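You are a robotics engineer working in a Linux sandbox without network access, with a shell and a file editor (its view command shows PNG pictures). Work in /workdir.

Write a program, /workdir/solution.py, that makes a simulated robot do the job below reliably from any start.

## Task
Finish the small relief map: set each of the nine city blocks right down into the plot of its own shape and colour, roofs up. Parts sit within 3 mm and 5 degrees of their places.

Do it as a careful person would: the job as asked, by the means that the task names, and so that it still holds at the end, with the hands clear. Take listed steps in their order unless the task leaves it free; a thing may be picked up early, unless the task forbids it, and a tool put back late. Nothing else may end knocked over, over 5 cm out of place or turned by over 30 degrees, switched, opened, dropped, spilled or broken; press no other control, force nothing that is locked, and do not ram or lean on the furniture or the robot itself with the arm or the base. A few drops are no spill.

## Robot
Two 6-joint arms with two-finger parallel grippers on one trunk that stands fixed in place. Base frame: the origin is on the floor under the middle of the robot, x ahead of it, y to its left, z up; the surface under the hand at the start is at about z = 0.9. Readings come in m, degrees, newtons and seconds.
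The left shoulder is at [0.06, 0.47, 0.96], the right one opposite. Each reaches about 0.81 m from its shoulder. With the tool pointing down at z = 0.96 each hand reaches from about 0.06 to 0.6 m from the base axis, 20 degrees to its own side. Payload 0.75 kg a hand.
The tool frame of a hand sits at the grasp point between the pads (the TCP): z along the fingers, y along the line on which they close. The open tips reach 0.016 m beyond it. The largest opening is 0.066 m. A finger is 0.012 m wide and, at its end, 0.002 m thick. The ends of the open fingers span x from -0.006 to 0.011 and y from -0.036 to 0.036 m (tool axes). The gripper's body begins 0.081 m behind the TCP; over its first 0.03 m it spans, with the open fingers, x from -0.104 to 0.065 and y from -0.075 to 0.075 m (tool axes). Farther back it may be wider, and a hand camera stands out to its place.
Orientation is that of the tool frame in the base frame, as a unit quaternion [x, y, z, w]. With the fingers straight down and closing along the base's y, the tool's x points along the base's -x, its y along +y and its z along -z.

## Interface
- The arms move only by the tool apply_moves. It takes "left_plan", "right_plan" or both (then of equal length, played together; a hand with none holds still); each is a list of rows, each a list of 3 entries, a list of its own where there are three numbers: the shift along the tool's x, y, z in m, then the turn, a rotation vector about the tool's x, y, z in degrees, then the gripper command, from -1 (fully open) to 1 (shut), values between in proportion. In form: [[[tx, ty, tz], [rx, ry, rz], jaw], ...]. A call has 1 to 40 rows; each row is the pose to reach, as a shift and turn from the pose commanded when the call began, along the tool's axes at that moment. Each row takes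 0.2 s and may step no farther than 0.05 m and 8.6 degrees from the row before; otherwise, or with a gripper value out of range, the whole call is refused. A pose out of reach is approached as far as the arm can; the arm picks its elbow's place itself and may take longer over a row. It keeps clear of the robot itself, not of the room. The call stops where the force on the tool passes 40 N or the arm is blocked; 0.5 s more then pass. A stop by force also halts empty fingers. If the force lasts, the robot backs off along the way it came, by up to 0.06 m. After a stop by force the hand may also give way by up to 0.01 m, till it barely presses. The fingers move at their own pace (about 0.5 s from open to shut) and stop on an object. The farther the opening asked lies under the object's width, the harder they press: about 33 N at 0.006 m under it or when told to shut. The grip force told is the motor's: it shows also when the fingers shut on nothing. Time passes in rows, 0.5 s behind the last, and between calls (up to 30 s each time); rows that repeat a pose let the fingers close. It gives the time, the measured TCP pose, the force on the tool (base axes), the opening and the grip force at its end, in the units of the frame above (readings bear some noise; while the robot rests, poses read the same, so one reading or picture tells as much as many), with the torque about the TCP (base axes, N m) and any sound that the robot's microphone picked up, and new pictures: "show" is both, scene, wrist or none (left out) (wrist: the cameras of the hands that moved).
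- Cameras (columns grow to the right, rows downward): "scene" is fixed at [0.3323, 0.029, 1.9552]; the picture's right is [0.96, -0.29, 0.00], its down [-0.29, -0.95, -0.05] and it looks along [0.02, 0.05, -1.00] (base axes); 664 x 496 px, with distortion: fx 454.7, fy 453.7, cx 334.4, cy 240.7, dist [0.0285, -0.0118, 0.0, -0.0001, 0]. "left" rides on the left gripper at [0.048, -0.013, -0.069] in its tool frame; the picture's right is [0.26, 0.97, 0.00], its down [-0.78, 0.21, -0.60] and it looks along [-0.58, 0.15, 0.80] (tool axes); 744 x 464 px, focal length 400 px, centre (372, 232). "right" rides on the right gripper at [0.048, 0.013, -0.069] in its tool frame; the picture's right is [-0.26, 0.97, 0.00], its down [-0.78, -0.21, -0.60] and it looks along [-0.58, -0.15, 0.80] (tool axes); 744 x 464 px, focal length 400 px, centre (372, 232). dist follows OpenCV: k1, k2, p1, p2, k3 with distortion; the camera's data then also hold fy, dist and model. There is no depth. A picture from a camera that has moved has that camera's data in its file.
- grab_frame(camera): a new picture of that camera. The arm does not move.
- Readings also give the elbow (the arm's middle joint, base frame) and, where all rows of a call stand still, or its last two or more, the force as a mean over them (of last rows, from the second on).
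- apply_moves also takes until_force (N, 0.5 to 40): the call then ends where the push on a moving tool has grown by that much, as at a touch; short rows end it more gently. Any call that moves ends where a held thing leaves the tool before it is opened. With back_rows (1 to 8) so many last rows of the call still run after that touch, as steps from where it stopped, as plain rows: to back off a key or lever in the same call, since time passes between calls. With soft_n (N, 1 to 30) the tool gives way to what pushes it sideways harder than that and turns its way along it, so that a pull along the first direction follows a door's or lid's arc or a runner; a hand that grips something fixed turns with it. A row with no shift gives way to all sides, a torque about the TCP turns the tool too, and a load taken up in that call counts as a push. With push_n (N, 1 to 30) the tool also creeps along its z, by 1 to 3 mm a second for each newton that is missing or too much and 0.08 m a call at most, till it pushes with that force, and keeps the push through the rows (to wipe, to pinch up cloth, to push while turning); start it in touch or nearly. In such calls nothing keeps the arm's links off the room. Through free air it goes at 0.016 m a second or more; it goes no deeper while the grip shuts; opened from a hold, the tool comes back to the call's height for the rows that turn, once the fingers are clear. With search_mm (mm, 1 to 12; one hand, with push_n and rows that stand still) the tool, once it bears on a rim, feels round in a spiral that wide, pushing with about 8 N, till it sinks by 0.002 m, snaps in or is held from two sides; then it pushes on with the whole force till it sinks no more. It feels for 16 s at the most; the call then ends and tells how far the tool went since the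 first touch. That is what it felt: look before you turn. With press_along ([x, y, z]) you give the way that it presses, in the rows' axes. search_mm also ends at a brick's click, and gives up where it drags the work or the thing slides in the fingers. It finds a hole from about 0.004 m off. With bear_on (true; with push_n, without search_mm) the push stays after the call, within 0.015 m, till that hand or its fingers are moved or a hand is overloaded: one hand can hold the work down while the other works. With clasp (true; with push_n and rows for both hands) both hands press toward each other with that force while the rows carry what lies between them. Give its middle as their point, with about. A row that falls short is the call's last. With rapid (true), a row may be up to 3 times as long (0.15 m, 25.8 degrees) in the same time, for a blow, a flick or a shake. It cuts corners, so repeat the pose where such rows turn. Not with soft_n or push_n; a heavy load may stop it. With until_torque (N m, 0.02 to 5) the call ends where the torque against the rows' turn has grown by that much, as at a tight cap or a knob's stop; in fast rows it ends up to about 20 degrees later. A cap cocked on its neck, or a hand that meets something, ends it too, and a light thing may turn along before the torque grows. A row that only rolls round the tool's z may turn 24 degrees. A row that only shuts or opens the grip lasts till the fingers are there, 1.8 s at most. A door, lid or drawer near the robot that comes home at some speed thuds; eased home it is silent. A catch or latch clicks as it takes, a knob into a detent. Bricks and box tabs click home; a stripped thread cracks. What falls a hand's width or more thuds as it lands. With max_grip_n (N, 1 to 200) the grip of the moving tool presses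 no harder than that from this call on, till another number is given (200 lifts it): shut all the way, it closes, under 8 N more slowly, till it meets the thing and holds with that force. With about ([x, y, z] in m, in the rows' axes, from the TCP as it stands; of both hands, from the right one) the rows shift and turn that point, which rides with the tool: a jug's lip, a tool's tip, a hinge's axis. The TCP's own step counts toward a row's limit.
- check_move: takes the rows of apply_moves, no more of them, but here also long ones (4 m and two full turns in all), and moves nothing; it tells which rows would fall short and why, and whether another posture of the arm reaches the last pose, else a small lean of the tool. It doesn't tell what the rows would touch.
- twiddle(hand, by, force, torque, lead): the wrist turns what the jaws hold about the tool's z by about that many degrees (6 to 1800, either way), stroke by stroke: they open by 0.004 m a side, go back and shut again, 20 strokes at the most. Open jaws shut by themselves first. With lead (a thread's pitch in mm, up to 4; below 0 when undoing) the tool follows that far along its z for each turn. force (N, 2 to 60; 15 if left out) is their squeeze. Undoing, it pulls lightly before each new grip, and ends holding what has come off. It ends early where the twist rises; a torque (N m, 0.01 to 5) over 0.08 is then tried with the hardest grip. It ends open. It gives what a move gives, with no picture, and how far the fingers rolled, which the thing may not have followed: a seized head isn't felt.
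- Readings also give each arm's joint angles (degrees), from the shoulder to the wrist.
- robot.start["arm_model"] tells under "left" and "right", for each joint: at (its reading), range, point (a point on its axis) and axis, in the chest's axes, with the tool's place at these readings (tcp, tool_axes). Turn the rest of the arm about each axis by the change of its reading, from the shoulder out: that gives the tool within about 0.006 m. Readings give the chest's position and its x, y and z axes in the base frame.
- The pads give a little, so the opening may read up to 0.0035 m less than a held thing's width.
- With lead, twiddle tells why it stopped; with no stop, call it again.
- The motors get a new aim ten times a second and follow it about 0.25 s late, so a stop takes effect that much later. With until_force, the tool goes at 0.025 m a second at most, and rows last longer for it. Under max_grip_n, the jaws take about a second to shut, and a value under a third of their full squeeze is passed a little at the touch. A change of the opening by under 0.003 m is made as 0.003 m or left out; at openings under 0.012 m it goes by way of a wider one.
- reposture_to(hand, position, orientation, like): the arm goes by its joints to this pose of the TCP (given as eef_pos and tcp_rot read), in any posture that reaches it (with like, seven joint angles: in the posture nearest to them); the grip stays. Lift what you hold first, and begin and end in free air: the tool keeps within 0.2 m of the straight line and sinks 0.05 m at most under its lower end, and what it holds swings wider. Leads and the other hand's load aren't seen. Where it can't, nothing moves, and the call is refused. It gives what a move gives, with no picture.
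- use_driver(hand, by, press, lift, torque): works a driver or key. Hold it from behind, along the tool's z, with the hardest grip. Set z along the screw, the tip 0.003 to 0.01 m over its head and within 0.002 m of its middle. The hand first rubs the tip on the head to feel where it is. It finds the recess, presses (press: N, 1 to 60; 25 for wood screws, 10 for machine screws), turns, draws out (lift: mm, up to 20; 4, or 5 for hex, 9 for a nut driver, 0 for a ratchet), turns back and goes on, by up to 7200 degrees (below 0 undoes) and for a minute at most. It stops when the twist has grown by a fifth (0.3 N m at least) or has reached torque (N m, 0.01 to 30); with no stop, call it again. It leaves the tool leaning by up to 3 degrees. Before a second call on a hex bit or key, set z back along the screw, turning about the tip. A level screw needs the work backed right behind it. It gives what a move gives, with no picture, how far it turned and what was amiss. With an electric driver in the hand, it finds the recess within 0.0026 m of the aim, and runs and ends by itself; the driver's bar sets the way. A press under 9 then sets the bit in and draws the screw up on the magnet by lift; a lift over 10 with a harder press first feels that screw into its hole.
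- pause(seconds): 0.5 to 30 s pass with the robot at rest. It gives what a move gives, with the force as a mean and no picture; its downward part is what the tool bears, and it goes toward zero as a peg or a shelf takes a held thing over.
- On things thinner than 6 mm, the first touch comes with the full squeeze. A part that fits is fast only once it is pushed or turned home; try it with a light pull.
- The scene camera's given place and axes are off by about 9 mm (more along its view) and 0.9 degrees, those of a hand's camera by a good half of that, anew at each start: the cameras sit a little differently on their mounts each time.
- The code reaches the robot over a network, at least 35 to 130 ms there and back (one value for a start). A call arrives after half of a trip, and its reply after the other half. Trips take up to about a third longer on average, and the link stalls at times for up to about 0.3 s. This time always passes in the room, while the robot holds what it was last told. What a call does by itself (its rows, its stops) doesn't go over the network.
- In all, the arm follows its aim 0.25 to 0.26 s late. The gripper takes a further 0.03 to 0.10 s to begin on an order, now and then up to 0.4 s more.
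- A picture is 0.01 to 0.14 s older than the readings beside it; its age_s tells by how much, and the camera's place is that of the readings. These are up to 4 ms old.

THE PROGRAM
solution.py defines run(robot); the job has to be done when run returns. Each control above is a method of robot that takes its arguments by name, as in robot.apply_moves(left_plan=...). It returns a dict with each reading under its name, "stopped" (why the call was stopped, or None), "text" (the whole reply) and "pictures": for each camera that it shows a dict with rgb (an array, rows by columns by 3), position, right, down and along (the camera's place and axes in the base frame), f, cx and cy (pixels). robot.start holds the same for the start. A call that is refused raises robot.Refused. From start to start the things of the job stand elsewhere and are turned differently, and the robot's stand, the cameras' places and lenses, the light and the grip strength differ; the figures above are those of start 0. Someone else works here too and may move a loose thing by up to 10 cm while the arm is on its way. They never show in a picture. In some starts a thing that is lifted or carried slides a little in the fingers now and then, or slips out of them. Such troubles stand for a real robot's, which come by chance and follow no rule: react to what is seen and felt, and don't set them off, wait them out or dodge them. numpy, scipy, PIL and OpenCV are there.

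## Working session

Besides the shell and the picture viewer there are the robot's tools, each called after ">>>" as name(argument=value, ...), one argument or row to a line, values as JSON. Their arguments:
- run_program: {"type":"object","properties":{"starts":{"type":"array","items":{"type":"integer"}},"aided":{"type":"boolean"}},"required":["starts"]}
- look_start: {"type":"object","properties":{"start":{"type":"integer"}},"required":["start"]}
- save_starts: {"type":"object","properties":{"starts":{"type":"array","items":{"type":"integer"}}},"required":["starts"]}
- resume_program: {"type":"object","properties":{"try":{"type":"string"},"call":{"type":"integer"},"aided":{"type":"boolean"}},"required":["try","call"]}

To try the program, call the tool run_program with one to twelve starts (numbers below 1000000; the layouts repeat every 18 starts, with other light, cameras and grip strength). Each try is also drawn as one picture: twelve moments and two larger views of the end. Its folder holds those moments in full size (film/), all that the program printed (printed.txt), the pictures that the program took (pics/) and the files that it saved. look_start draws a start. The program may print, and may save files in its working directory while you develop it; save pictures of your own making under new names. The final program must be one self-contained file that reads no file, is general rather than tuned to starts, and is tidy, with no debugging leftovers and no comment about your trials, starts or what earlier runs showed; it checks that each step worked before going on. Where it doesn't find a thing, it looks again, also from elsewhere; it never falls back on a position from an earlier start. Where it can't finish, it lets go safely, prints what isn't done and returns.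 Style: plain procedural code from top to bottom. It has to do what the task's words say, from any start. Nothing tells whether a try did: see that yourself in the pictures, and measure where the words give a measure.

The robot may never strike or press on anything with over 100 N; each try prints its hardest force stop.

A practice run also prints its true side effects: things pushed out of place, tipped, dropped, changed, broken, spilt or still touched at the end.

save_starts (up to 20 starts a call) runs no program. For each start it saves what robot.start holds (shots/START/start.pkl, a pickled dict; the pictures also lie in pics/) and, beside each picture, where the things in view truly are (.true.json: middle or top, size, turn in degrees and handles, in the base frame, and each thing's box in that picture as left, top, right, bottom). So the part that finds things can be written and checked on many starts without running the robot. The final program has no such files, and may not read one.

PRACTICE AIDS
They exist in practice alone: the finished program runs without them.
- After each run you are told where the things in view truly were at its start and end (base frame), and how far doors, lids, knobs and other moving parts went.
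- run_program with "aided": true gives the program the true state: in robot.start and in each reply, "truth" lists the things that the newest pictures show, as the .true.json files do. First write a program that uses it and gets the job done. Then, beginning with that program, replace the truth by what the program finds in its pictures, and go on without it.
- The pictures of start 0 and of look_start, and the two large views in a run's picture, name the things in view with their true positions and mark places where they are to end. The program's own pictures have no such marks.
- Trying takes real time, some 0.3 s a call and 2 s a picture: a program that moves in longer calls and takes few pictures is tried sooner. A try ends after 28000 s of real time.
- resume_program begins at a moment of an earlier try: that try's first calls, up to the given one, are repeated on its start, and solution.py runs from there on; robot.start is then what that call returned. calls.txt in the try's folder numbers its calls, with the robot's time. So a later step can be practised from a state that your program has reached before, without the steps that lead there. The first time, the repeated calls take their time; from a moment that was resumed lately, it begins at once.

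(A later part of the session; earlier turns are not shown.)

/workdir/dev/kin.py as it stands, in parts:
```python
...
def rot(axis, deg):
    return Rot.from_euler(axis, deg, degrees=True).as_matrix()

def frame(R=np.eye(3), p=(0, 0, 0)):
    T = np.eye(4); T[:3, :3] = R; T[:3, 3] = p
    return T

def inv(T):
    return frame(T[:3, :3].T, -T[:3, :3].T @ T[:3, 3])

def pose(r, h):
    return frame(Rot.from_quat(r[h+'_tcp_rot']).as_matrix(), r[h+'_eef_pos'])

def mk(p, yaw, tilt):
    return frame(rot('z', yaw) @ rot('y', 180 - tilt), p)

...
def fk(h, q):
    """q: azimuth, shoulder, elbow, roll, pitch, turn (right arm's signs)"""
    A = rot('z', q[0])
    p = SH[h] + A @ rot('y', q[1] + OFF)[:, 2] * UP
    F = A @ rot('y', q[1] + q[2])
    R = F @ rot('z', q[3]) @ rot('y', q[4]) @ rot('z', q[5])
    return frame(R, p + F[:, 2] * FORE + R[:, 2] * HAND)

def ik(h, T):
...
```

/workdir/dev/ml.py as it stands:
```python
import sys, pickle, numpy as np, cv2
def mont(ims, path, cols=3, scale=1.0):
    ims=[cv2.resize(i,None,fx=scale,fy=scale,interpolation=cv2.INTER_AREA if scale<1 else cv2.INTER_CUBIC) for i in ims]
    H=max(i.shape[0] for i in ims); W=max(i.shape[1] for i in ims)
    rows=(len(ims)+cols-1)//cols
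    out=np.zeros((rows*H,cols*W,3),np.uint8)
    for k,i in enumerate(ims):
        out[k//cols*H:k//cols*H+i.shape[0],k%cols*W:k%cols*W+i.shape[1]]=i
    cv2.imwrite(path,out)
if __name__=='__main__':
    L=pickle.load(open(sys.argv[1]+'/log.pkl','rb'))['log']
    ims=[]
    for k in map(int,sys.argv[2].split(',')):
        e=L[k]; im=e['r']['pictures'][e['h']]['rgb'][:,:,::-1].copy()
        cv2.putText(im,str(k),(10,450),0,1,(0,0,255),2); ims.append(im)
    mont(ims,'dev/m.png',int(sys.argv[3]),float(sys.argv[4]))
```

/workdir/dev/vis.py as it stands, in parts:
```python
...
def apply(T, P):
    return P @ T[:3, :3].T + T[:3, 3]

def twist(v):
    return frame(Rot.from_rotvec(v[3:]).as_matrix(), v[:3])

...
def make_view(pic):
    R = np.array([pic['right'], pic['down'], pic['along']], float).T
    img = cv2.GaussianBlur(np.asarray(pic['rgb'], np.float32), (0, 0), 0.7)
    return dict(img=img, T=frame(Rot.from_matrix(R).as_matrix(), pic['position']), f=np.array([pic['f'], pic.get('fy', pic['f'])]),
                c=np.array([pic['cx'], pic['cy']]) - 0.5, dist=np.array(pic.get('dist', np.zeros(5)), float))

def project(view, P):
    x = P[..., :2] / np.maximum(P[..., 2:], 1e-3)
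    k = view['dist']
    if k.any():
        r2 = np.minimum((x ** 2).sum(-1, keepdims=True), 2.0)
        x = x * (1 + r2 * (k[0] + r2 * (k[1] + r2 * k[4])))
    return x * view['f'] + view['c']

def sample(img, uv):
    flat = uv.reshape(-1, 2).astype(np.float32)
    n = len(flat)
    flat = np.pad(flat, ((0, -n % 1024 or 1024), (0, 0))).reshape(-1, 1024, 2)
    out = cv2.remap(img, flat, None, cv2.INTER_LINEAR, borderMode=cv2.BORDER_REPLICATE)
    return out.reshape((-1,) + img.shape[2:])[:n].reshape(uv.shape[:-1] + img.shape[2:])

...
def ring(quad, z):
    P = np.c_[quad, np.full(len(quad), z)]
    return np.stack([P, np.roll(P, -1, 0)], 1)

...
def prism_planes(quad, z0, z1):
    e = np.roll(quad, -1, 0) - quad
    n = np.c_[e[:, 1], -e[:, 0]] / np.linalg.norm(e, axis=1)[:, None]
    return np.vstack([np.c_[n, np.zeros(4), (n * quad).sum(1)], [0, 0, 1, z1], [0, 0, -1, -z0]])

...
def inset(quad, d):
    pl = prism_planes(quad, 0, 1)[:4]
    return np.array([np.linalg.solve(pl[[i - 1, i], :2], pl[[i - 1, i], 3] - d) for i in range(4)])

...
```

View /workdir/dev/m.png

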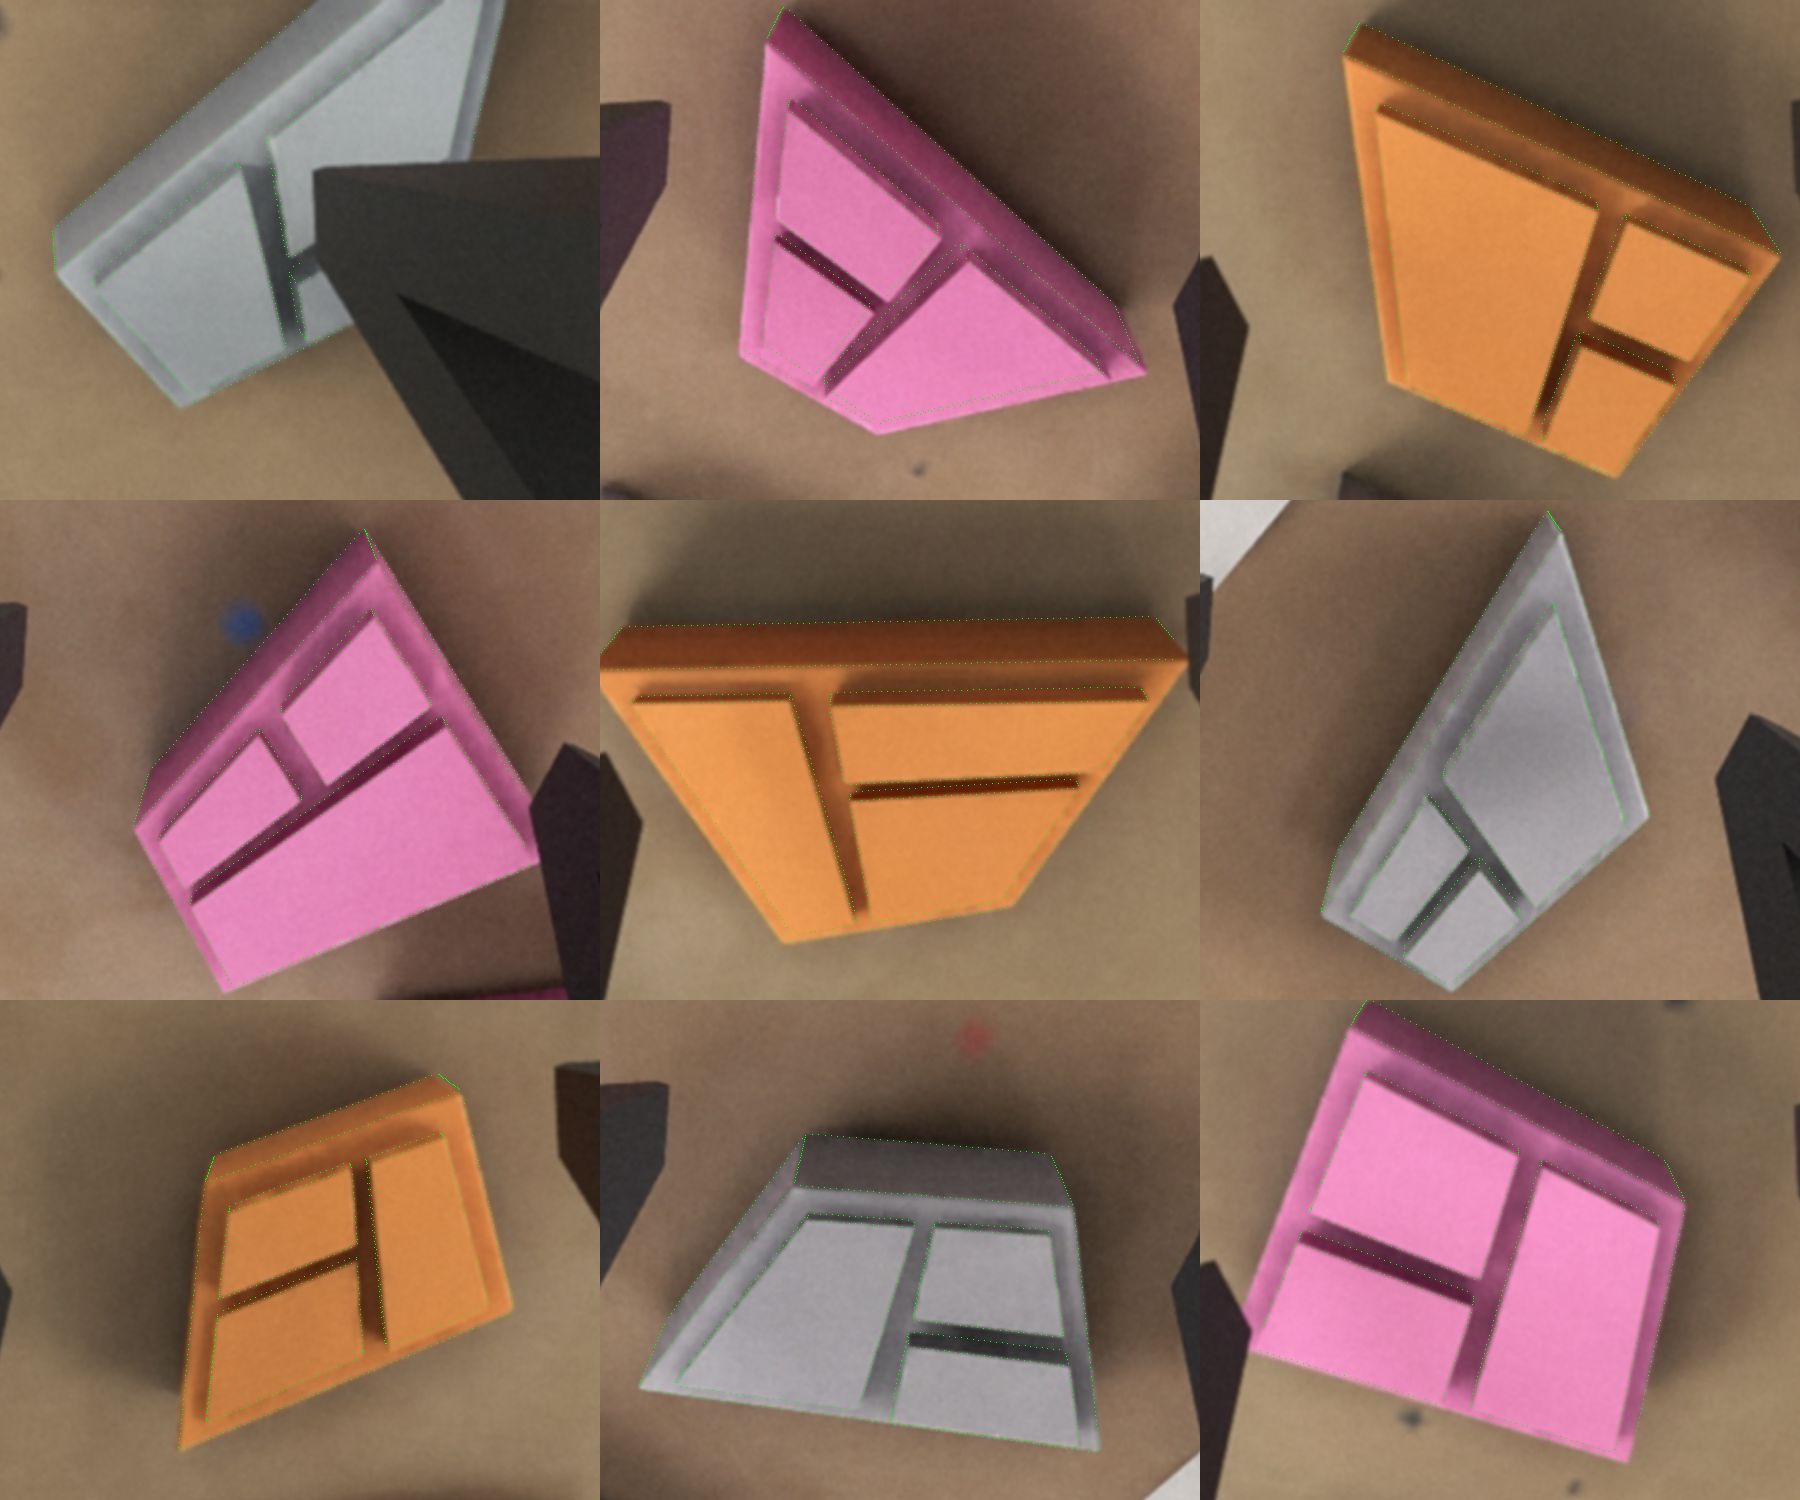

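```bash
cd /workdir
cat > dev/t.py <<'E'
import pickle,sys; sys.path.insert(0,'dev')
from vis import *
from ml import mont
plots,data=pickle.load(open('dev/board0.pkl','rb'))
OUT=np.array([(-108,-88),(108,-88),(108,88),(-108,88)])/1000
c=[]
for d in data:
    if len(d['k'])<200 or d['e'].std()>0.6: continue
    p=inv(d['T'])[:3,3]; pl=prism_planes(OUT,0,1)
    for i in range(4):
        m=np.r_[(OUT[i]+OUT[(i+1)%4])/2,0]; u=apply(d['T'],m); u=u[:2]/u[2]
        if abs(u[0])<0.5 and -0.5<u[1]<0: c.append(((pl[i,:2]@p[:2]-pl[i,3])/p[2],i,d))
c.sort(key=lambda a:-a[0]); ims=[]
for s,i,d in c[:4]:
    L=pickle.load(open(f"runs/{d['run']}/log.pkl",'rb'))['log']; v=make_view(L[d['i']]['r']['pictures'][d['h']]); print(s)
    t,z=np.meshgrid(np.linspace(-0.03,1.03,1500),np.linspace(0.005,-0.025,240))
    P=np.dstack([OUT[i]+t[...,None]*(OUT[(i+1)%4]-OUT[i]),z])
    im=sample(v['img'],project(v,apply(d['T'],P)))[:,:,::-1].astype(np.uint8).copy()
    for zz in (0,10,16,19): cv2.line(im,(700,(zz+5)*8),(800,(zz+5)*8),(0,0,255),1)
    ims.append(im)
mont(ims,'dev/m.png',1,1)
E
python3 dev/t.py
```

```text
0.3351883808986068
0.28147783693090495
0.2459159619945403
0.13959173661093138
```

View /workdir/dev/m.png

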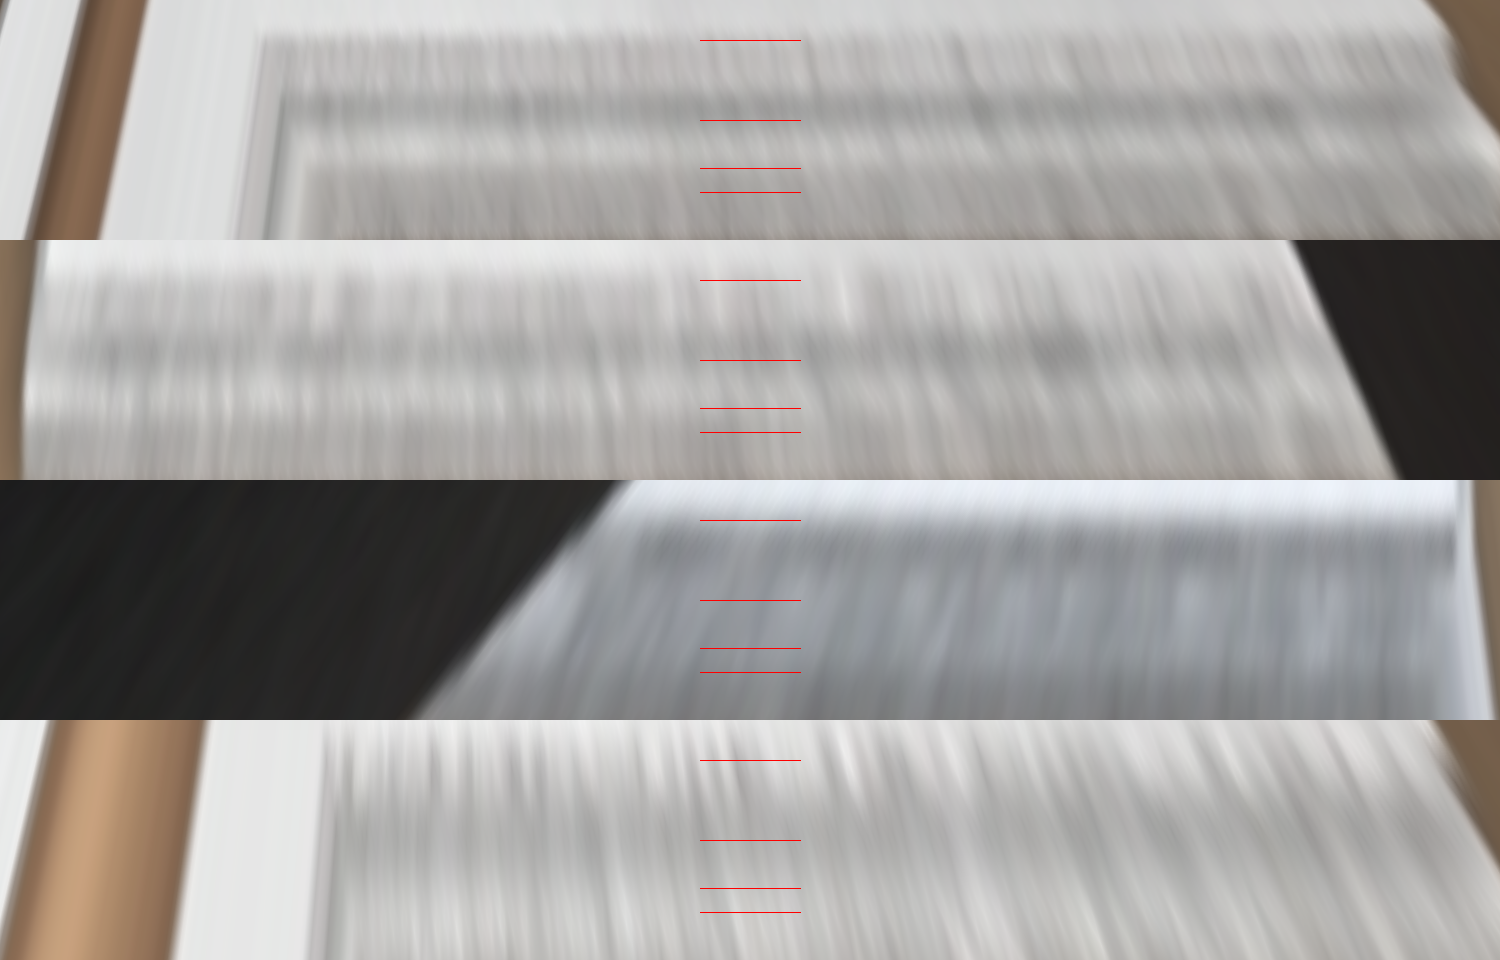

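```bash
cd /workdir; cat > dev/t.py <<'E'
import pickle,sys; sys.path.insert(0,'dev')
from vis import *
from ml import mont
cal=pickle.load(open('dev/cal.pkl','rb'))
OUT=np.array([(-108,-88),(108,-88),(108,88),(-108,88)])/1000
c=[]
for run in ('004_start2','004_start3','004_start11'):
    D=pickle.load(open(f'runs/{run}/log.pkl','rb')); b=D['start']['truth'][0]; Tb=frame(rot('z',b['yaw']),[*b['centre'][:2],0.91])
    for e in D['log'][2:]:
        h=e['h']; off,Mt=cal[run,h]
        if off is None or h not in e['r']['pictures']: continue
        T=inv(fk(h,ik(h,pose(e['r'],h))+off)@Mt)@Tb; p=inv(T)[:3,3]
        for i in range(4):
            m=apply(T,np.r_[OUT[i],0]); u=m[:2]/m[2]*400+[372,232]
            if m[2]>0 and abs(u[0]-372)<110 and 80<u[1]<330:
                c.append((np.hypot(*(p[:2]-OUT[i]))/p[2]/np.linalg.norm(m)**2*((p[:2]*OUT[i]>OUT[i]**2).any()),e['r']['pictures'][h]['rgb'],u.astype(int)))
c.sort(key=lambda a:-a[0])
mont([im[u[1]-70:u[1]+70,u[0]-100:u[0]+100,::-1] for _,im,u in c[:3]],'dev/m.png',3,3)
E
python3 dev/t.py
```

```text
(no output)
```

View /workdir/dev/m.png

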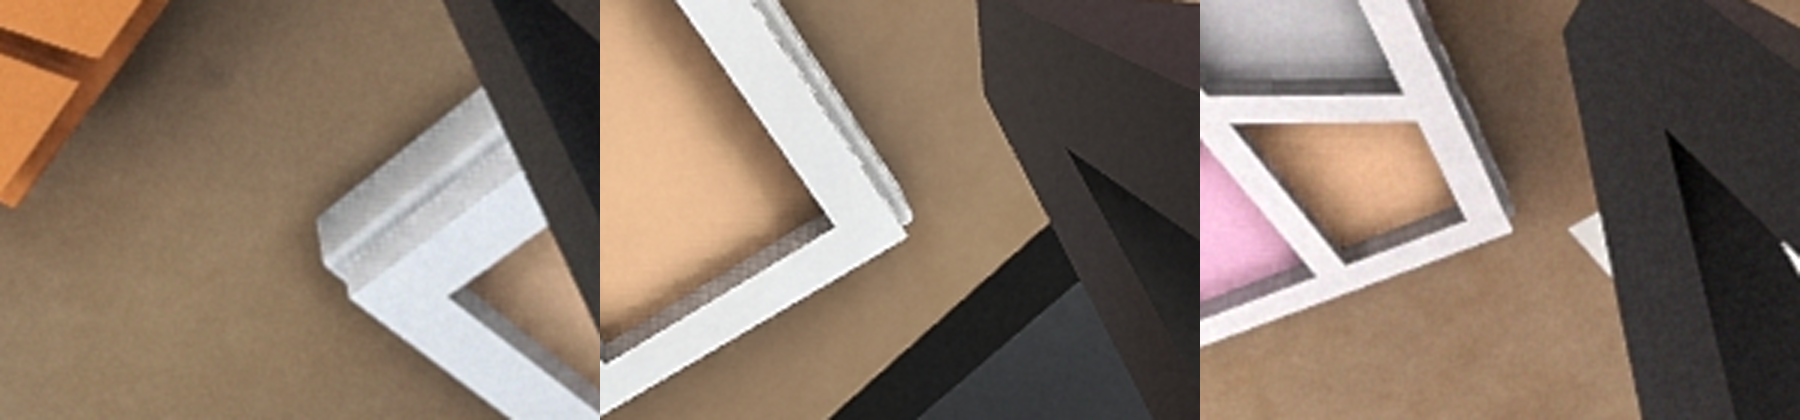

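```bash
cd /workdir; cat > dev/board1.py <<'E'
import pickle,sys; sys.path.insert(0,'dev')
from vis import *
from ml import mont
np.set_printoptions(precision=2,suppress=True,linewidth=170)
plots,data=pickle.load(open('dev/board0.pkl','rb')); cal=pickle.load(open('dev/cal.pkl','rb'))
data=[d for d in data if len(d['k'])>200 and d['e'].std()<0.6]
def bedges(x):
    a,b=x[72:74]/1000; OUT=np.array([(-a,-b),(a,-b),(a,b),(-a,b)])
    return np.concatenate([ring(OUT,0)]+[ring(q[::-1],0) for q in x[:72].reshape(9,4,2)/1000])
x=np.r_[plots.ravel()*1000,108,88]
def lines(E,d,dl):
    C=apply(d['T']@twist(dl),E); nn=np.cross(C[:,0],C[:,1]); nn/=np.linalg.norm(nn[:,:2],axis=1)[:,None]; k=d['k']
    return ((nn[k,:2]*(d['tg']-[371.5,231.5])/400.4).sum(1)+nn[k,2])*400
for it in range(8):
    E=bedges(x); Es=[bedges(x+1e-3*e) for e in np.eye(74)]; H=np.eye(74)*0.01; g=np.zeros(74)
    for d in data:
        for _ in range(2):
            r=lines(E,d,np.zeros(6)); Jp=np.array([(lines(E,d,1e-6*e)-r)/1e-6 for e in np.eye(6)]).T; w=1/(1+(r/0.4)**2)
            App=Jp.T@(Jp*w[:,None]); d['T']=d['T']@twist(-np.linalg.solve(App,Jp.T@(w*r)))
        r=lines(E,d,np.zeros(6)); d['r']=r; Jx=np.array([(lines(e,d,np.zeros(6))-r)/1e-3 for e in Es]).T
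        Axp=Jx.T@(Jp*w[:,None]); K=Axp@np.linalg.inv(App); H+=Jx.T@(Jx*w[:,None])-K@Axp.T; g+=Jx.T@(w*r)-K@(Jp.T@(w*r))
    x=x-np.linalg.solve(H,g)
print(np.median(np.abs(np.concatenate([d['r'] for d in data]))))
s=(101+81)/((x[72]+x[73])/2+(np.abs(x[:72:2]).max()+np.abs(x[1:72:2]).max())/2); print(s)
x*=s
for d in data: d['T'][:3,3]*=s
print(x[:72].reshape(9,8),x[72:])
plots=x[:72].reshape(9,4,2)/1000
for a,b,i,j in [(0,1,1,3),(3,4,1,3),(7,8,1,3),(0,3,0,2),(1,4,0,2),(5,8,0,2)]:
    pl=prism_planes(plots[a],0,1)[i]; print(((plots[b][[j,(j+1)%4]]@pl[:2]-pl[3])*1000),end=' ')
print()
sz=[(70,39),(82,46),(70,51),(59,68),(84,52),(71,39),(58,40),(82,46),(73,54)]
for b in range(9):
    cs=np.arange(-1,2,0.02); s=np.array([np.ptp(inset(plots[b],c/1000),axis=0)*1000 for c in cs])
    print(cs[np.abs(s[:,0]-sz[b][0])<=0.5][[0,-1]],cs[np.abs(s[:,1]-sz[b][1])<=0.5][[0,-1]],end='; ')
print()
def gn(fun,x,n=4):
    for _ in range(n):
        r=fun(x); J=np.array([(fun(x+1e-4*e)-r)/1e-4 for e in np.eye(len(x))]).T
        x=x-np.linalg.solve(J.T@J,J.T@r)
    return x,fun(x)
for (run,h),(off,Mt) in cal.items():
    ds=[d for d in data if d['run']==run and d['h']==h]
    if not ds: continue
    def res(y):
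        out=[]
        for d in ds:
            T=d['T'].copy(); T[:3,3]*=1+y[15]/100
            a=fk(h,ik(h,d['tool'])+y[:6])@twist(np.r_[y[6:9]/1000,np.radians(y[9:12])]); b=d['Tb']@twist(np.r_[y[12:14]/1000,-0.0002,0,0,np.radians(y[14])])@inv(T)@inv(Mt)
            out.append(np.r_[(b-a)[:3,3]*1000,Rot.from_matrix(b[:3,:3]@a[:3,:3].T).as_rotvec(degrees=True)*4])
        return np.r_[np.ravel(out),y[:6]/3,y[6:9]/6,y[9:12]/0.5,y[12:15]/0.4,y[15]/0.2]
    y,r=gn(res,np.zeros(16)); print(run,h,y,r.std())
pickle.dump((plots,x[72:]/1000,data),open('dev/board1.pkl','wb'))
c=[]
for d in data:
    p=inv(d['T'])[:3,3]
    for b in range(9):
        pl=prism_planes(plots[b],0,1)
        for i in range(4):
            m=apply(d['T'],np.r_[(plots[b][i]+plots[b][(i+1)%4])/2,0]); u=m[:2]/m[2]*400+[372,232]
            if abs(u[0]-372)<90 and 60<u[1]<330: c.append(((pl[i,3]-pl[i,:2]@p[:2])/np.linalg.norm(m)**2,d['run'],d['i'],d['h'],u.astype(int)))
c.sort(key=lambda a:-a[0]); ims=[]
for _,run,i,h,u in c[:3]:
    im=pickle.load(open(f"runs/{run}/log.pkl",'rb'))['log'][i]['r']['pictures'][h]['rgb']; ims.append(im[u[1]-60:u[1]+50,u[0]-75:u[0]+75,::-1])
mont(ims,'dev/m.png',3,4)
E
python3 dev/board1.py
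```

```text
0.06565359299730567
0.9792185352533188
[[-96.09  43.59 -53.85  36.52 -24.3   76.07 -96.09  76.04]
 [-44.3   35.57  39.1   28.76  15.44  76.05 -13.96  76.06]
 [ 48.73  27.97  96.09  24.51  96.1   76.05  24.72  76.05]
 [-96.05 -33.45 -35.68 -26.58 -55.18  28.38 -96.08  35.16]
 [-27.28 -25.61  13.57 -21.19  39.01  20.47 -46.08  27.4 ]
 [ 23.93 -20.08  96.11 -12.36  96.1   16.18  48.3   19.75]
 [-96.06 -76.05 -58.62 -76.06 -37.36 -35.11 -96.08 -41.81]
 [-49.26 -76.06  33.81 -76.1   13.48 -29.49 -27.43 -33.93]
 [ 42.81 -76.12  96.08 -76.05  96.1  -20.66  22.09 -28.57]] [105.9   85.88]
[8.29 8.22] [8.24 8.24] [8.26 8.24] [8.24 8.31] [8.28 8.29] [8.25 8.25] 
[0.44 0.76] [0.04 0.5 ]; [0.26 0.52] [0.38 0.82]; [0.34 0.7 ] [0.02 0.5 ]; [0.4 0.8] [0.06 0.48]; [0.2 0.5] [0.24 0.68]; [0.24 0.56] [0.16 0.58]; [0.1  0.44] [0.22 0.64]; [0.2  0.48] [0.06 0.52]; [0.22 0.6 ] [0.46 0.92]; 
004_start2 right [ 2.75 -1.28  1.69 -4.3  -4.18 -2.12 -1.84  0.07  2.87 -0.17  0.01 -0.06 -0.    0.17  0.9  -0.03] 0.5864449416210463
004_start3 right [ 0.79 -0.13 -0.21 -1.52 -0.13  0.64 -1.55  0.14  2.87 -0.27 -0.01  0.02 -0.02 -0.03 -0.09 -0.01] 0.5272338995792315
004_start11 right [ 0.77  0.59 -0.79 -2.25  0.58 -1.97 -1.75  0.02  3.24 -0.07 -0.04 -0.05  0.05  0.02 -0.33 -0.01] 0.26375387892880325
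004_start11 left [-0.88  0.63 -0.53  2.45  0.06  0.82 -1.73 -0.15  2.49  0.06  0.1   0.02  0.04 -0.1  -0.45 -0.01] 0.3039134963006836
```

View /workdir/dev/m.png

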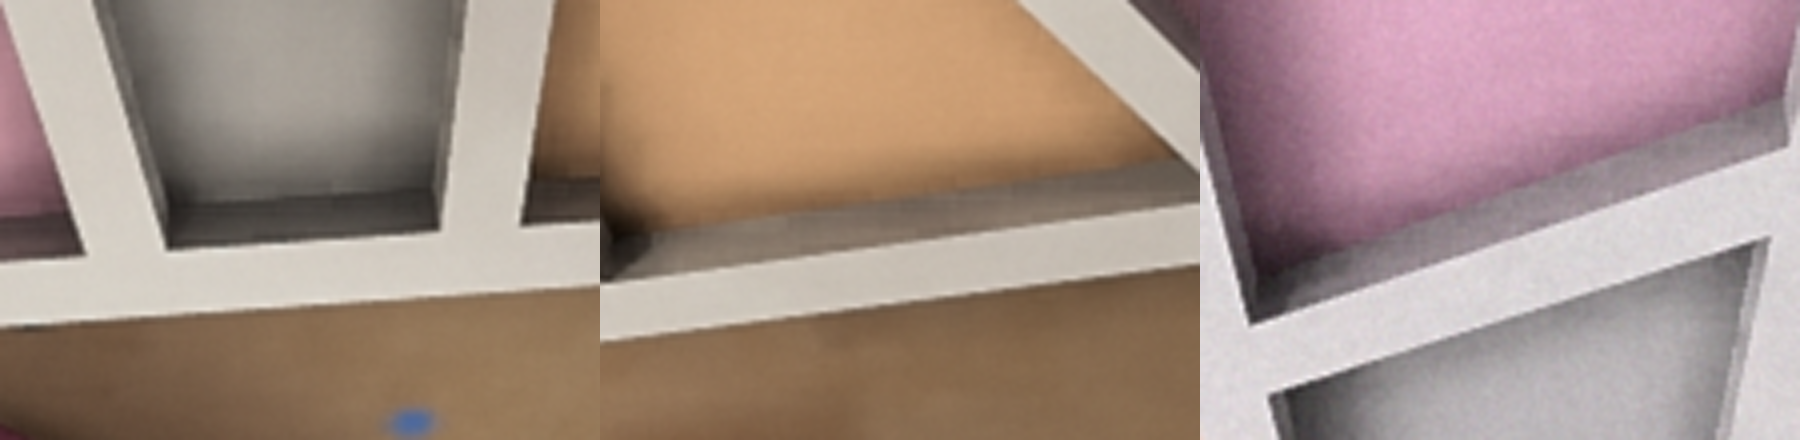

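```bash
cd /workdir
cat dev/kin.py > solution.py; cat >> solution.py <<'E'

import pickle
def run(robot):
    log = []
    cmd = {h: pose(robot.start, h) for h in ('left','right')}
    def play(h, path, jaw=-1, show='none', tag=None):
        while path:
            part, path = path[:30], path[30:]
            rows = []
            for P in part:
                D = inv(cmd[h]) @ P
                rows.append([D[:3,3].tolist(), Rot.from_matrix(D[:3,:3]).as_rotvec(degrees=True).tolist(), jaw])
            r = robot.apply_moves(**{h+'_plan': rows}, show='none' if path else show)
            cmd[h] = part[-1]
            if 'out of reach' in r['text'] or r['stopped']: print(tag, r['text']); cmd[h] = pose(r,h); break
        log.append(dict(h=h, cmd=cmd[h], r=r, jaw=jaw, tag=tag))
        return r
    def go(h, T, hold=3, **kw):
        q0, q1 = ik(h, cmd[h]), ik(h, T)
        n = int(max(np.linalg.norm(T[:3,3]-cmd[h][:3,3])/0.03, np.abs(q1-q0)[[0,3,4,5]].sum()/7.5))+1
        path = []
        for k in range(1,n+1):
            P = fk(h, q0+(q1-q0)*k/n); P[:3,3] = cmd[h][:3,3]+(T[:3,3]-cmd[h][:3,3])*k/n
            path.append(P)
        return play(h, path+[T]*hold, **kw)
    rng = np.random.default_rng(1)
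    go('left', mk([0.2,0.5,1.15],0,0))
    h='right'
    for T in (mk([0.4,-0.15,0.99],90,0), mk([0.45,0.0,1.0],-90,-30)):
        go(h,T)
        q0 = ik(h,T)
        for k in range(4): go(h,T,tag='creep')
        for s in list(np.arange(0,2.01,0.2))+list(np.arange(1.8,-1.01,-0.2)):
            go(h, fk(h,q0+s*np.array([1,-1,1,1,1,1])), hold=1, tag='ramp')
        q = q0.copy()
        for k in range(20):
            go(h, fk(h,q0+rng.uniform(-1.5,1.5,6)), hold=1+k%3, tag='rand')
        for k in range(6):
            go(h, fk(h,q0+rng.uniform(-1.5,1.5,6)), hold=1, tag='rand')
            amp = np.array([0.6,0.6,0.8,1,1,1])
            rep = 1+k%3
            play(h, [fk(h,q0+amp*a*(-1)**i) for i,a in enumerate(np.linspace(1.5,0.2,10)) for _ in range(rep)]+[T]*2, tag='dither')
    go(h, mk([0.3,-0.22,1.12],0,0))
    go('left', mk([0.28,0.06,1.1],-90,55), show='both', tag='view')
    go(h, mk([0.3,-0.22,1.12],90,0))
    go('left', cmd['left'], show='both', tag='view')
    go(h, mk([0.3,-0.22,1.12],180,0))
    go('left', cmd['left'], show='both', tag='view')
    pickle.dump(dict(start=robot.start, log=log), open('log.pkl','wb'))
E
```

```text
(no output)
```

>>> run_program(
  starts=[10,13],
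)

```text
start 10: the program ran to its end; ended at 221 s after 139 calls; force stops 0; side effects: none; picture: runs/005_start10/film.png
truly, at the start (base frame, m): small map board middle [0.473, -0.105, 0.909], turned -92.0 degrees; orange city block middle [0.665, -0.301, 0.912], turned 118.0 degrees; grey city block middle [0.495, 0.073, 0.913], turned 63.0 degrees; pink city block middle [0.386, -0.275, 0.912], turned 35.0 degrees; pink city block middle [0.363, 0.186, 0.912], turned 56.0 degrees; orange city block middle [0.37, -0.418, 0.912], turned 3.0 degrees; grey city block middle [0.529, 0.184, 0.913], turned -126.0 degrees; grey city block middle [0.454, -0.375, 0.912], turned 86.0 degrees; pink city block middle [0.365, 0.058, 0.913], turned -172.0 degrees; orange city block middle [0.52, -0.291, 0.912], turned -8.0 degrees
truly, at the end (base frame, m): small map board middle [0.473, -0.105, 0.909], turned -92.0 degrees; orange city block middle [0.665, -0.301, 0.912], turned 118.0 degrees; grey city block middle [0.495, 0.073, 0.913], turned 63.0 degrees; pink city block middle [0.386, -0.275, 0.912], turned 35.0 degrees; pink city block middle [0.363, 0.186, 0.912], turned 56.0 degrees; orange city block middle [0.37, -0.418, 0.912], turned 3.0 degrees; grey city block middle [0.529, 0.184, 0.913], turned -126.0 degrees; grey city block middle [0.454, -0.375, 0.912], turned 86.0 degrees; pink city block middle [0.365, 0.058, 0.913], turned -172.0 degrees; orange city block middle [0.52, -0.291, 0.912], turned -8.0 degrees

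start 13: the program ran to its end; ended at 228 s after 139 calls; force stops 0; side effects: none; picture: runs/005_start13/film.png
truly, at the start (base frame, m): small map board middle [0.379, -0.112, 0.909], turned 5.0 degrees; orange city block middle [0.526, -0.397, 0.912], turned 103.0 degrees; grey city block middle [0.501, 0.099, 0.913], turned 21.0 degrees; pink city block middle [0.324, -0.293, 0.912], turned -157.0 degrees; pink city block middle [0.333, 0.217, 0.912], turned -116.0 degrees; orange city block middle [0.34, -0.403, 0.912], turned 2.0 degrees; grey city block middle [0.462, 0.194, 0.913], turned 59.0 degrees; grey city block middle [0.431, -0.411, 0.912], turned 78.0 degrees; pink city block middle [0.344, 0.046, 0.913], turned 169.0 degrees; orange city block middle [0.535, -0.26, 0.912], turned 0.0 degrees; water glass middle [0.674, -0.145, 0.98], turned -90.0 degrees; test sheet middle [0.66, 0.11, 0.9], its own corners [[0.56, 0.262, 0.9], [0.55, -0.035, 0.9], [0.76, -0.042, 0.9], [0.77, 0.255, 0.902]], 100% lying open
truly, at the end (base frame, m): small map board middle [0.379, -0.112, 0.909], turned 5.0 degrees; orange city block middle [0.526, -0.397, 0.912], turned 103.0 degrees; grey city block middle [0.501, 0.099, 0.913], turned 21.0 degrees; pink city block middle [0.324, -0.293, 0.912], turned -157.0 degrees; pink city block middle [0.333, 0.217, 0.912], turned -116.0 degrees; orange city block middle [0.34, -0.403, 0.912], turned 2.0 degrees; grey city block middle [0.462, 0.194, 0.913], turned 59.0 degrees; grey city block middle [0.431, -0.411, 0.912], turned 78.0 degrees; pink city block middle [0.344, 0.046, 0.913], turned 169.0 degrees; orange city block middle [0.535, -0.26, 0.912], turned 0.0 degrees; water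 glass middle [0.674, -0.145, 0.98], turned -90.0 degrees; test sheet middle [0.66, 0.11, 0.9], its own corners [[0.56, 0.262, 0.9], [0.55, -0.035, 0.9], [0.76, -0.042, 0.9], [0.77, 0.255, 0.902]], 100% lying open; yellow paint dish middle [0.631, -0.412, 0.918], turned 70.0 degrees
```

```bash
cd /workdir; cat > dev/t.py <<'E'
import pickle,sys; sys.path.insert(0,'dev')
from vis import *
from ml import mont
np.set_printoptions(precision=2,suppress=True,linewidth=170,floatmode='fixed',sign=' ')
for run in ('005_start10','005_start13'):
  L=pickle.load(open(f'runs/{run}/log.pkl','rb'))['log']
  prev=None
  for i,e in enumerate(L):
    if e['h']!='right': continue
    q=ik('right',pose(e['r'],'right')); qc=ik('right',e['cmd'])
    if e['tag']=='creep': q0=qc
    if e['tag'] in('creep','ramp','rand','dither') and ((run[-1]=='0' and i<68 and not (36<i<50)) or e['tag']=='dither'):
        print(i,e['tag'][:3],(qc-q0),'|',q-q0, ((pose(e['r'],'right')-e['cmd'])[:3,3]*1000).round(1) if e['tag']=='dither' else '')
ims=[e['r']['pictures']['left']['rgb'][:,:,::-1] for e in L if e['tag']=='view']
mont([(255*(i/255)**0.6).astype('uint8') for i in ims],'dev/m.png',3,0.85)
E
python3 dev/t.py
```

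```text
2 cre [ 0.00  0.00  0.00  0.00  0.00  0.00] | [ 0.15 -0.60  0.11  0.25 -0.08  0.30] 
3 cre [ 0.00  0.00  0.00  0.00  0.00  0.00] | [ 0.19 -0.62  0.21  0.13 -0.15  0.34] 
4 cre [ 0.00  0.00  0.00  0.00  0.00  0.00] | [ 0.20 -0.71  0.41  0.13 -0.28  0.35] 
5 cre [ 0.00  0.00  0.00  0.00  0.00  0.00] | [ 0.19 -0.72  0.47  0.13 -0.32  0.34] 
6 ram [ 0.00  0.00 -0.00 -0.00  0.00  0.00] | [ 0.14 -0.64  0.37  0.24 -0.18  0.28] 
7 ram [ 0.20 -0.20  0.20  0.20  0.20  0.20] | [ 0.17 -0.67  0.45  0.46  0.12  0.29] 
8 ram [ 0.40 -0.40  0.40  0.40  0.40  0.40] | [ 0.13 -0.66  0.47  0.57  0.20  0.24] 
9 ram [ 0.60 -0.60  0.60  0.60  0.60  0.60] | [ 0.14 -0.68  0.82  1.02  0.35  0.38] 
10 ram [ 0.80 -0.80  0.80  0.80  0.80  0.80] | [ 0.36 -0.61  0.96  1.02  0.48  0.59] 
11 ram [ 1.00 -1.00  1.00  1.00  1.00  1.00] | [ 0.77 -0.74  1.30  1.02  0.60  1.01] 
12 ram [ 1.20 -1.20  1.20  1.20  1.20  1.20] | [ 0.78 -0.64  1.37  1.59  0.90  0.97] 
13 ram [ 1.40 -1.40  1.40  1.40  1.40  1.40] | [ 1.07 -0.80  1.79  1.59  0.98  1.25] 
14 ram [ 1.60 -1.60  1.60  1.60  1.60  1.60] | [ 1.20 -0.95  1.83  1.59  1.54  1.39] 
15 ram [ 1.80 -1.80  1.80  1.80  1.80  1.80] | [ 1.34 -1.04  1.93  2.17  1.64  1.57] 
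16 ram [ 2.00 -2.00  2.00  2.00  2.00  2.00] | [ 1.53 -1.37  2.08  2.06  1.69  1.70] 
17 ram [ 1.80 -1.80  1.80  1.80  1.80  1.80] | [ 1.54 -1.38  2.09  2.06  1.70  1.71] 
18 ram [ 1.60 -1.60  1.60  1.60  1.60  1.60] | [ 1.52 -1.36  2.01  1.95  1.76  1.70] 
19 ram [ 1.40 -1.40  1.40  1.40  1.40  1.40] | [ 1.48 -1.34  1.78  1.83  1.74  1.67] 
20 ram [ 1.20 -1.20  1.20  1.20  1.20  1.20] | [ 1.37 -1.38  1.65  1.71  1.45  1.40] 
21 ram [ 1.00 -1.00  1.00  1.00  1.00  1.00] | [ 1.14 -1.40  1.70  1.60  0.86  1.17] 
22 ram [ 0.80 -0.80  0.80  0.80  0.80  0.80] | [ 0.93 -1.20  1.39  1.37  0.87  0.98] 
23 ram [ 0.60 -0.60  0.60  0.60  0.60  0.60] | [ 0.81 -0.85  0.82  1.14  0.85  0.80] 
24 ram [ 0.40 -0.40  0.40  0.40  0.40  0.40] | [ 0.60 -0.81  0.75  1.02  0.77  0.52] 
25 ram [ 0.20 -0.20  0.20  0.20  0.20  0.20] | [ 0.42 -0.37  0.37  0.79  0.70  0.35] 
26 ram [ 0.00  0.00 -0.00  0.00  0.00  0.00] | [ 0.11 -0.30  0.30  0.69 -0.09 -0.03] 
27 ram [-0.20  0.20 -0.20 -0.20 -0.20 -0.20] | [-0.22 -0.24  0.32  0.69 -0.17 -0.28] 
28 ram [-0.40  0.40 -0.40 -0.40 -0.40 -0.40] | [-0.24 -0.25  0.36  0.02 -0.56 -0.40] 
29 ram [-0.60  0.60 -0.60 -0.60 -0.60 -0.60] | [-0.40  0.19 -0.17  0.02 -0.48 -0.57] 
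30 ram [-0.80  0.80 -0.80 -0.80 -0.80 -0.80] | [-0.63  0.34 -0.26 -0.21 -0.54 -0.78] 
31 ram [-1.00  1.00 -1.00 -1.00 -1.00 -1.00] | [-0.81  0.63 -0.56 -0.32 -0.65 -0.94] 
32 ran [ 0.04  1.35 -1.07  1.35 -0.56 -0.23] | [-0.22  1.10 -0.87  1.50 -0.29 -0.52] 
33 ran [ 0.98 -0.27  0.15 -1.42  0.76  0.11] | [ 0.64  0.37  0.19 -0.83  0.45 -0.10] 
34 ran [-0.51  0.87 -0.59 -0.14 -1.10 -0.29] | [-0.40  0.46 -0.19  0.25 -0.71 -0.10] 
35 ran [-0.89 -0.71  0.75 -0.66 -0.04  1.44] | [-0.67  0.36  0.07 -0.13  0.25  0.96] 
36 ran [ 1.38  0.67  0.12 -0.67 -1.02  1.41] | [ 1.08  0.41  0.09 -0.23 -0.50  1.10] 
50 ran [ 1.49 -0.77 -0.73 -1.28 -0.73  0.79] | [ 1.15  0.04 -0.34 -0.91 -0.51  0.58] 
51 ran [ 0.59 -1.11 -0.37 -0.24  0.49 -0.13] | [ 0.85 -0.28 -0.28  0.11  0.69  0.20] 
52 ran [ 0.26  1.02  0.68 -0.40 -0.15 -0.40] | [ 0.56  0.29  0.53  0.10 -0.13 -0.10] 
53 dit [ 0.00  0.00  0.00  0.00  0.00  0.00] | [-0.03  0.20  0.65  0.44 -0.04  0.09] [-2.60 -0.70 -5.00]
54 ran [-1.17 -0.89 -0.65 -0.56 -0.56  0.23] | [-1.26 -0.15  0.18  0.02 -0.49  0.03] 
55 dit [ 0.00  0.00  0.00  0.00  0.00  0.00] | [ 0.14  0.23  0.40  0.32  0.19  0.27] [-3.10  0.20 -3.90]
56 ran [ 1.42  0.82  0.87  0.78  0.29  1.25] | [ 1.21  0.61  0.46  0.91  0.43  1.12] 
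57 dit [ 0.00  0.00  0.00  0.00  0.00  0.00] | [-0.10  0.10  0.57  0.22 -0.44 -0.04] [-0.50 -0.50 -3.80]
58 ran [ 0.57  0.00 -1.27 -0.03 -0.86 -1.10] | [ 0.05  0.20 -0.42  0.27 -0.80 -0.87] 
59 dit [ 0.00  0.00  0.00  0.00  0.00  0.00] | [-0.05  0.11  0.33  0.33 -0.08  0.08] [-1.20 -0.10 -2.60]
60 ran [ 0.02  0.86 -0.61  0.81  0.08 -1.05] | [-0.07  0.15  0.34  0.91 -0.12 -0.64] 
61 dit [ 0.00  0.00  0.00  0.00  0.00  0.00] | [ 0.00  0.42  0.06  0.45 -0.12 -0.04] [-0.80  1.40 -3.70]
62 ran [ 1.39 -0.30 -0.61  1.04 -1.13  0.70] | [ 0.95  0.41 -0.50  1.39 -0.46  0.34] 
63 dit [ 0.00  0.00  0.00  0.00  0.00  0.00] | [-0.19  0.10  0.18  0.46 -0.14 -0.07] [-0.10 -0.10 -1.70]
65 cre [ 0.00  0.00  0.00  0.00  0.00  0.00] | [-0.43 -0.08 -0.17  0.16  0.59 -0.03] 
66 cre [ 0.00  0.00  0.00  0.00  0.00  0.00] | [-0.42 -0.06 -0.24  0.15  0.63 -0.00] 
67 cre [ 0.00  0.00  0.00  0.00  0.00  0.00] | [-0.42 -0.04 -0.25  0.15  0.62  0.00] 
116 dit [ 0.00  0.00  0.00  0.00  0.00  0.00] | [-0.08  0.40 -0.89  0.18  0.83  0.16] [ 0.00  0.00  0.70]
118 dit [ 0.00  0.00  0.00  0.00  0.00  0.00] | [-0.08  0.86 -0.49  0.27  0.42  0.32] [ 0.30  0.50 -6.10]
120 dit [ 0.00  0.00  0.00  0.00  0.00  0.00] | [-0.07  0.92 -0.94  0.16  0.86  0.09] [ 0.20  0.30 -4.50]
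122 dit [ 0.00  0.00  0.00  0.00  0.00  0.00] | [-0.05  0.87 -0.32  0.21  0.40 -0.02] [-0.10  0.30 -7.40]
124 dit [ 0.00  0.00  0.00  0.00  0.00  0.00] | [-0.08  0.67 -0.08  0.38 -0.08 -0.08] [ 0.50  0.90 -6.00]
126 dit [ 0.00  0.00  0.00  0.00  0.00  0.00] | [-0.04  0.57 -0.38  0.22  0.44 -0.10] [-0.30  0.30 -3.80]
53 dit [ 0.00  0.00  0.00  0.00  0.00  0.00] | [-0.12  0.53  0.04  0.45 -0.21 -0.08] [ 0.20  1.00 -4.50]
55 dit [ 0.00  0.00  0.00  0.00  0.00  0.00] | [-0.13  0.20 -0.04  0.46 -0.14 -0.01] [ 0.20  0.90 -1.40]
57 dit [ 0.00  0.00  0.00  0.00  0.00  0.00] | [-0.15  0.08 -0.03  0.69 -0.14 -0.05] [-0.30  1.30 -0.50]
59 dit [ 0.00  0.00  0.00  0.00  0.00  0.00] | [-0.18  0.33 -0.25  0.44  0.39 -0.06] [-0.20 -0.10 -1.40]
61 dit [ 0.00  0.00  0.00  0.00  0.00  0.00] | [-0.01  0.32 -0.09  0.45  0.02 -0.21] [-0.70  1.40 -2.10]
63 dit [ 0.00  0.00  0.00  0.00  0.00  0.00] | [-0.10  0.31  0.04  0.45  0.12  0.02] [-0.80  0.20 -2.70]
116 dit [ 0.00  0.00  0.00  0.00  0.00  0.00] | [-0.17  0.74 -0.24  0.39  0.18 -0.19] [ 0.90  0.10 -6.00]
118 dit [ 0.00  0.00  0.00  0.00  0.00  0.00] | [-0.07  0.89 -0.29  0.24  0.15 -0.09] [ 0.60  0.70 -7.40]
120 dit [ 0.00  0.00  0.00  0.00  0.00  0.00] | [-0.12  0.53 -0.28  0.46  0.37  0.02] [-0.20  0.20 -3.60]
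122 dit [ 0.00  0.00  0.00  0.00  0.00  0.00] | [-0.18  1.16 -0.66  0.21  0.58  0.06] [ 1.30 -0.20 -8.50]
124 dit [ 0.00  0.00  0.00  0.00  0.00  0.00] | [ 0.05  0.28  0.03  0.26  0.24  0.25] [-1.50  0.50 -3.10]
126 dit [ 0.00  0.00  0.00  0.00  0.00  0.00] | [-0.07  0.85 -0.16  0.35 -0.07 -0.01] [ 0.70  1.10 -7.50]
```

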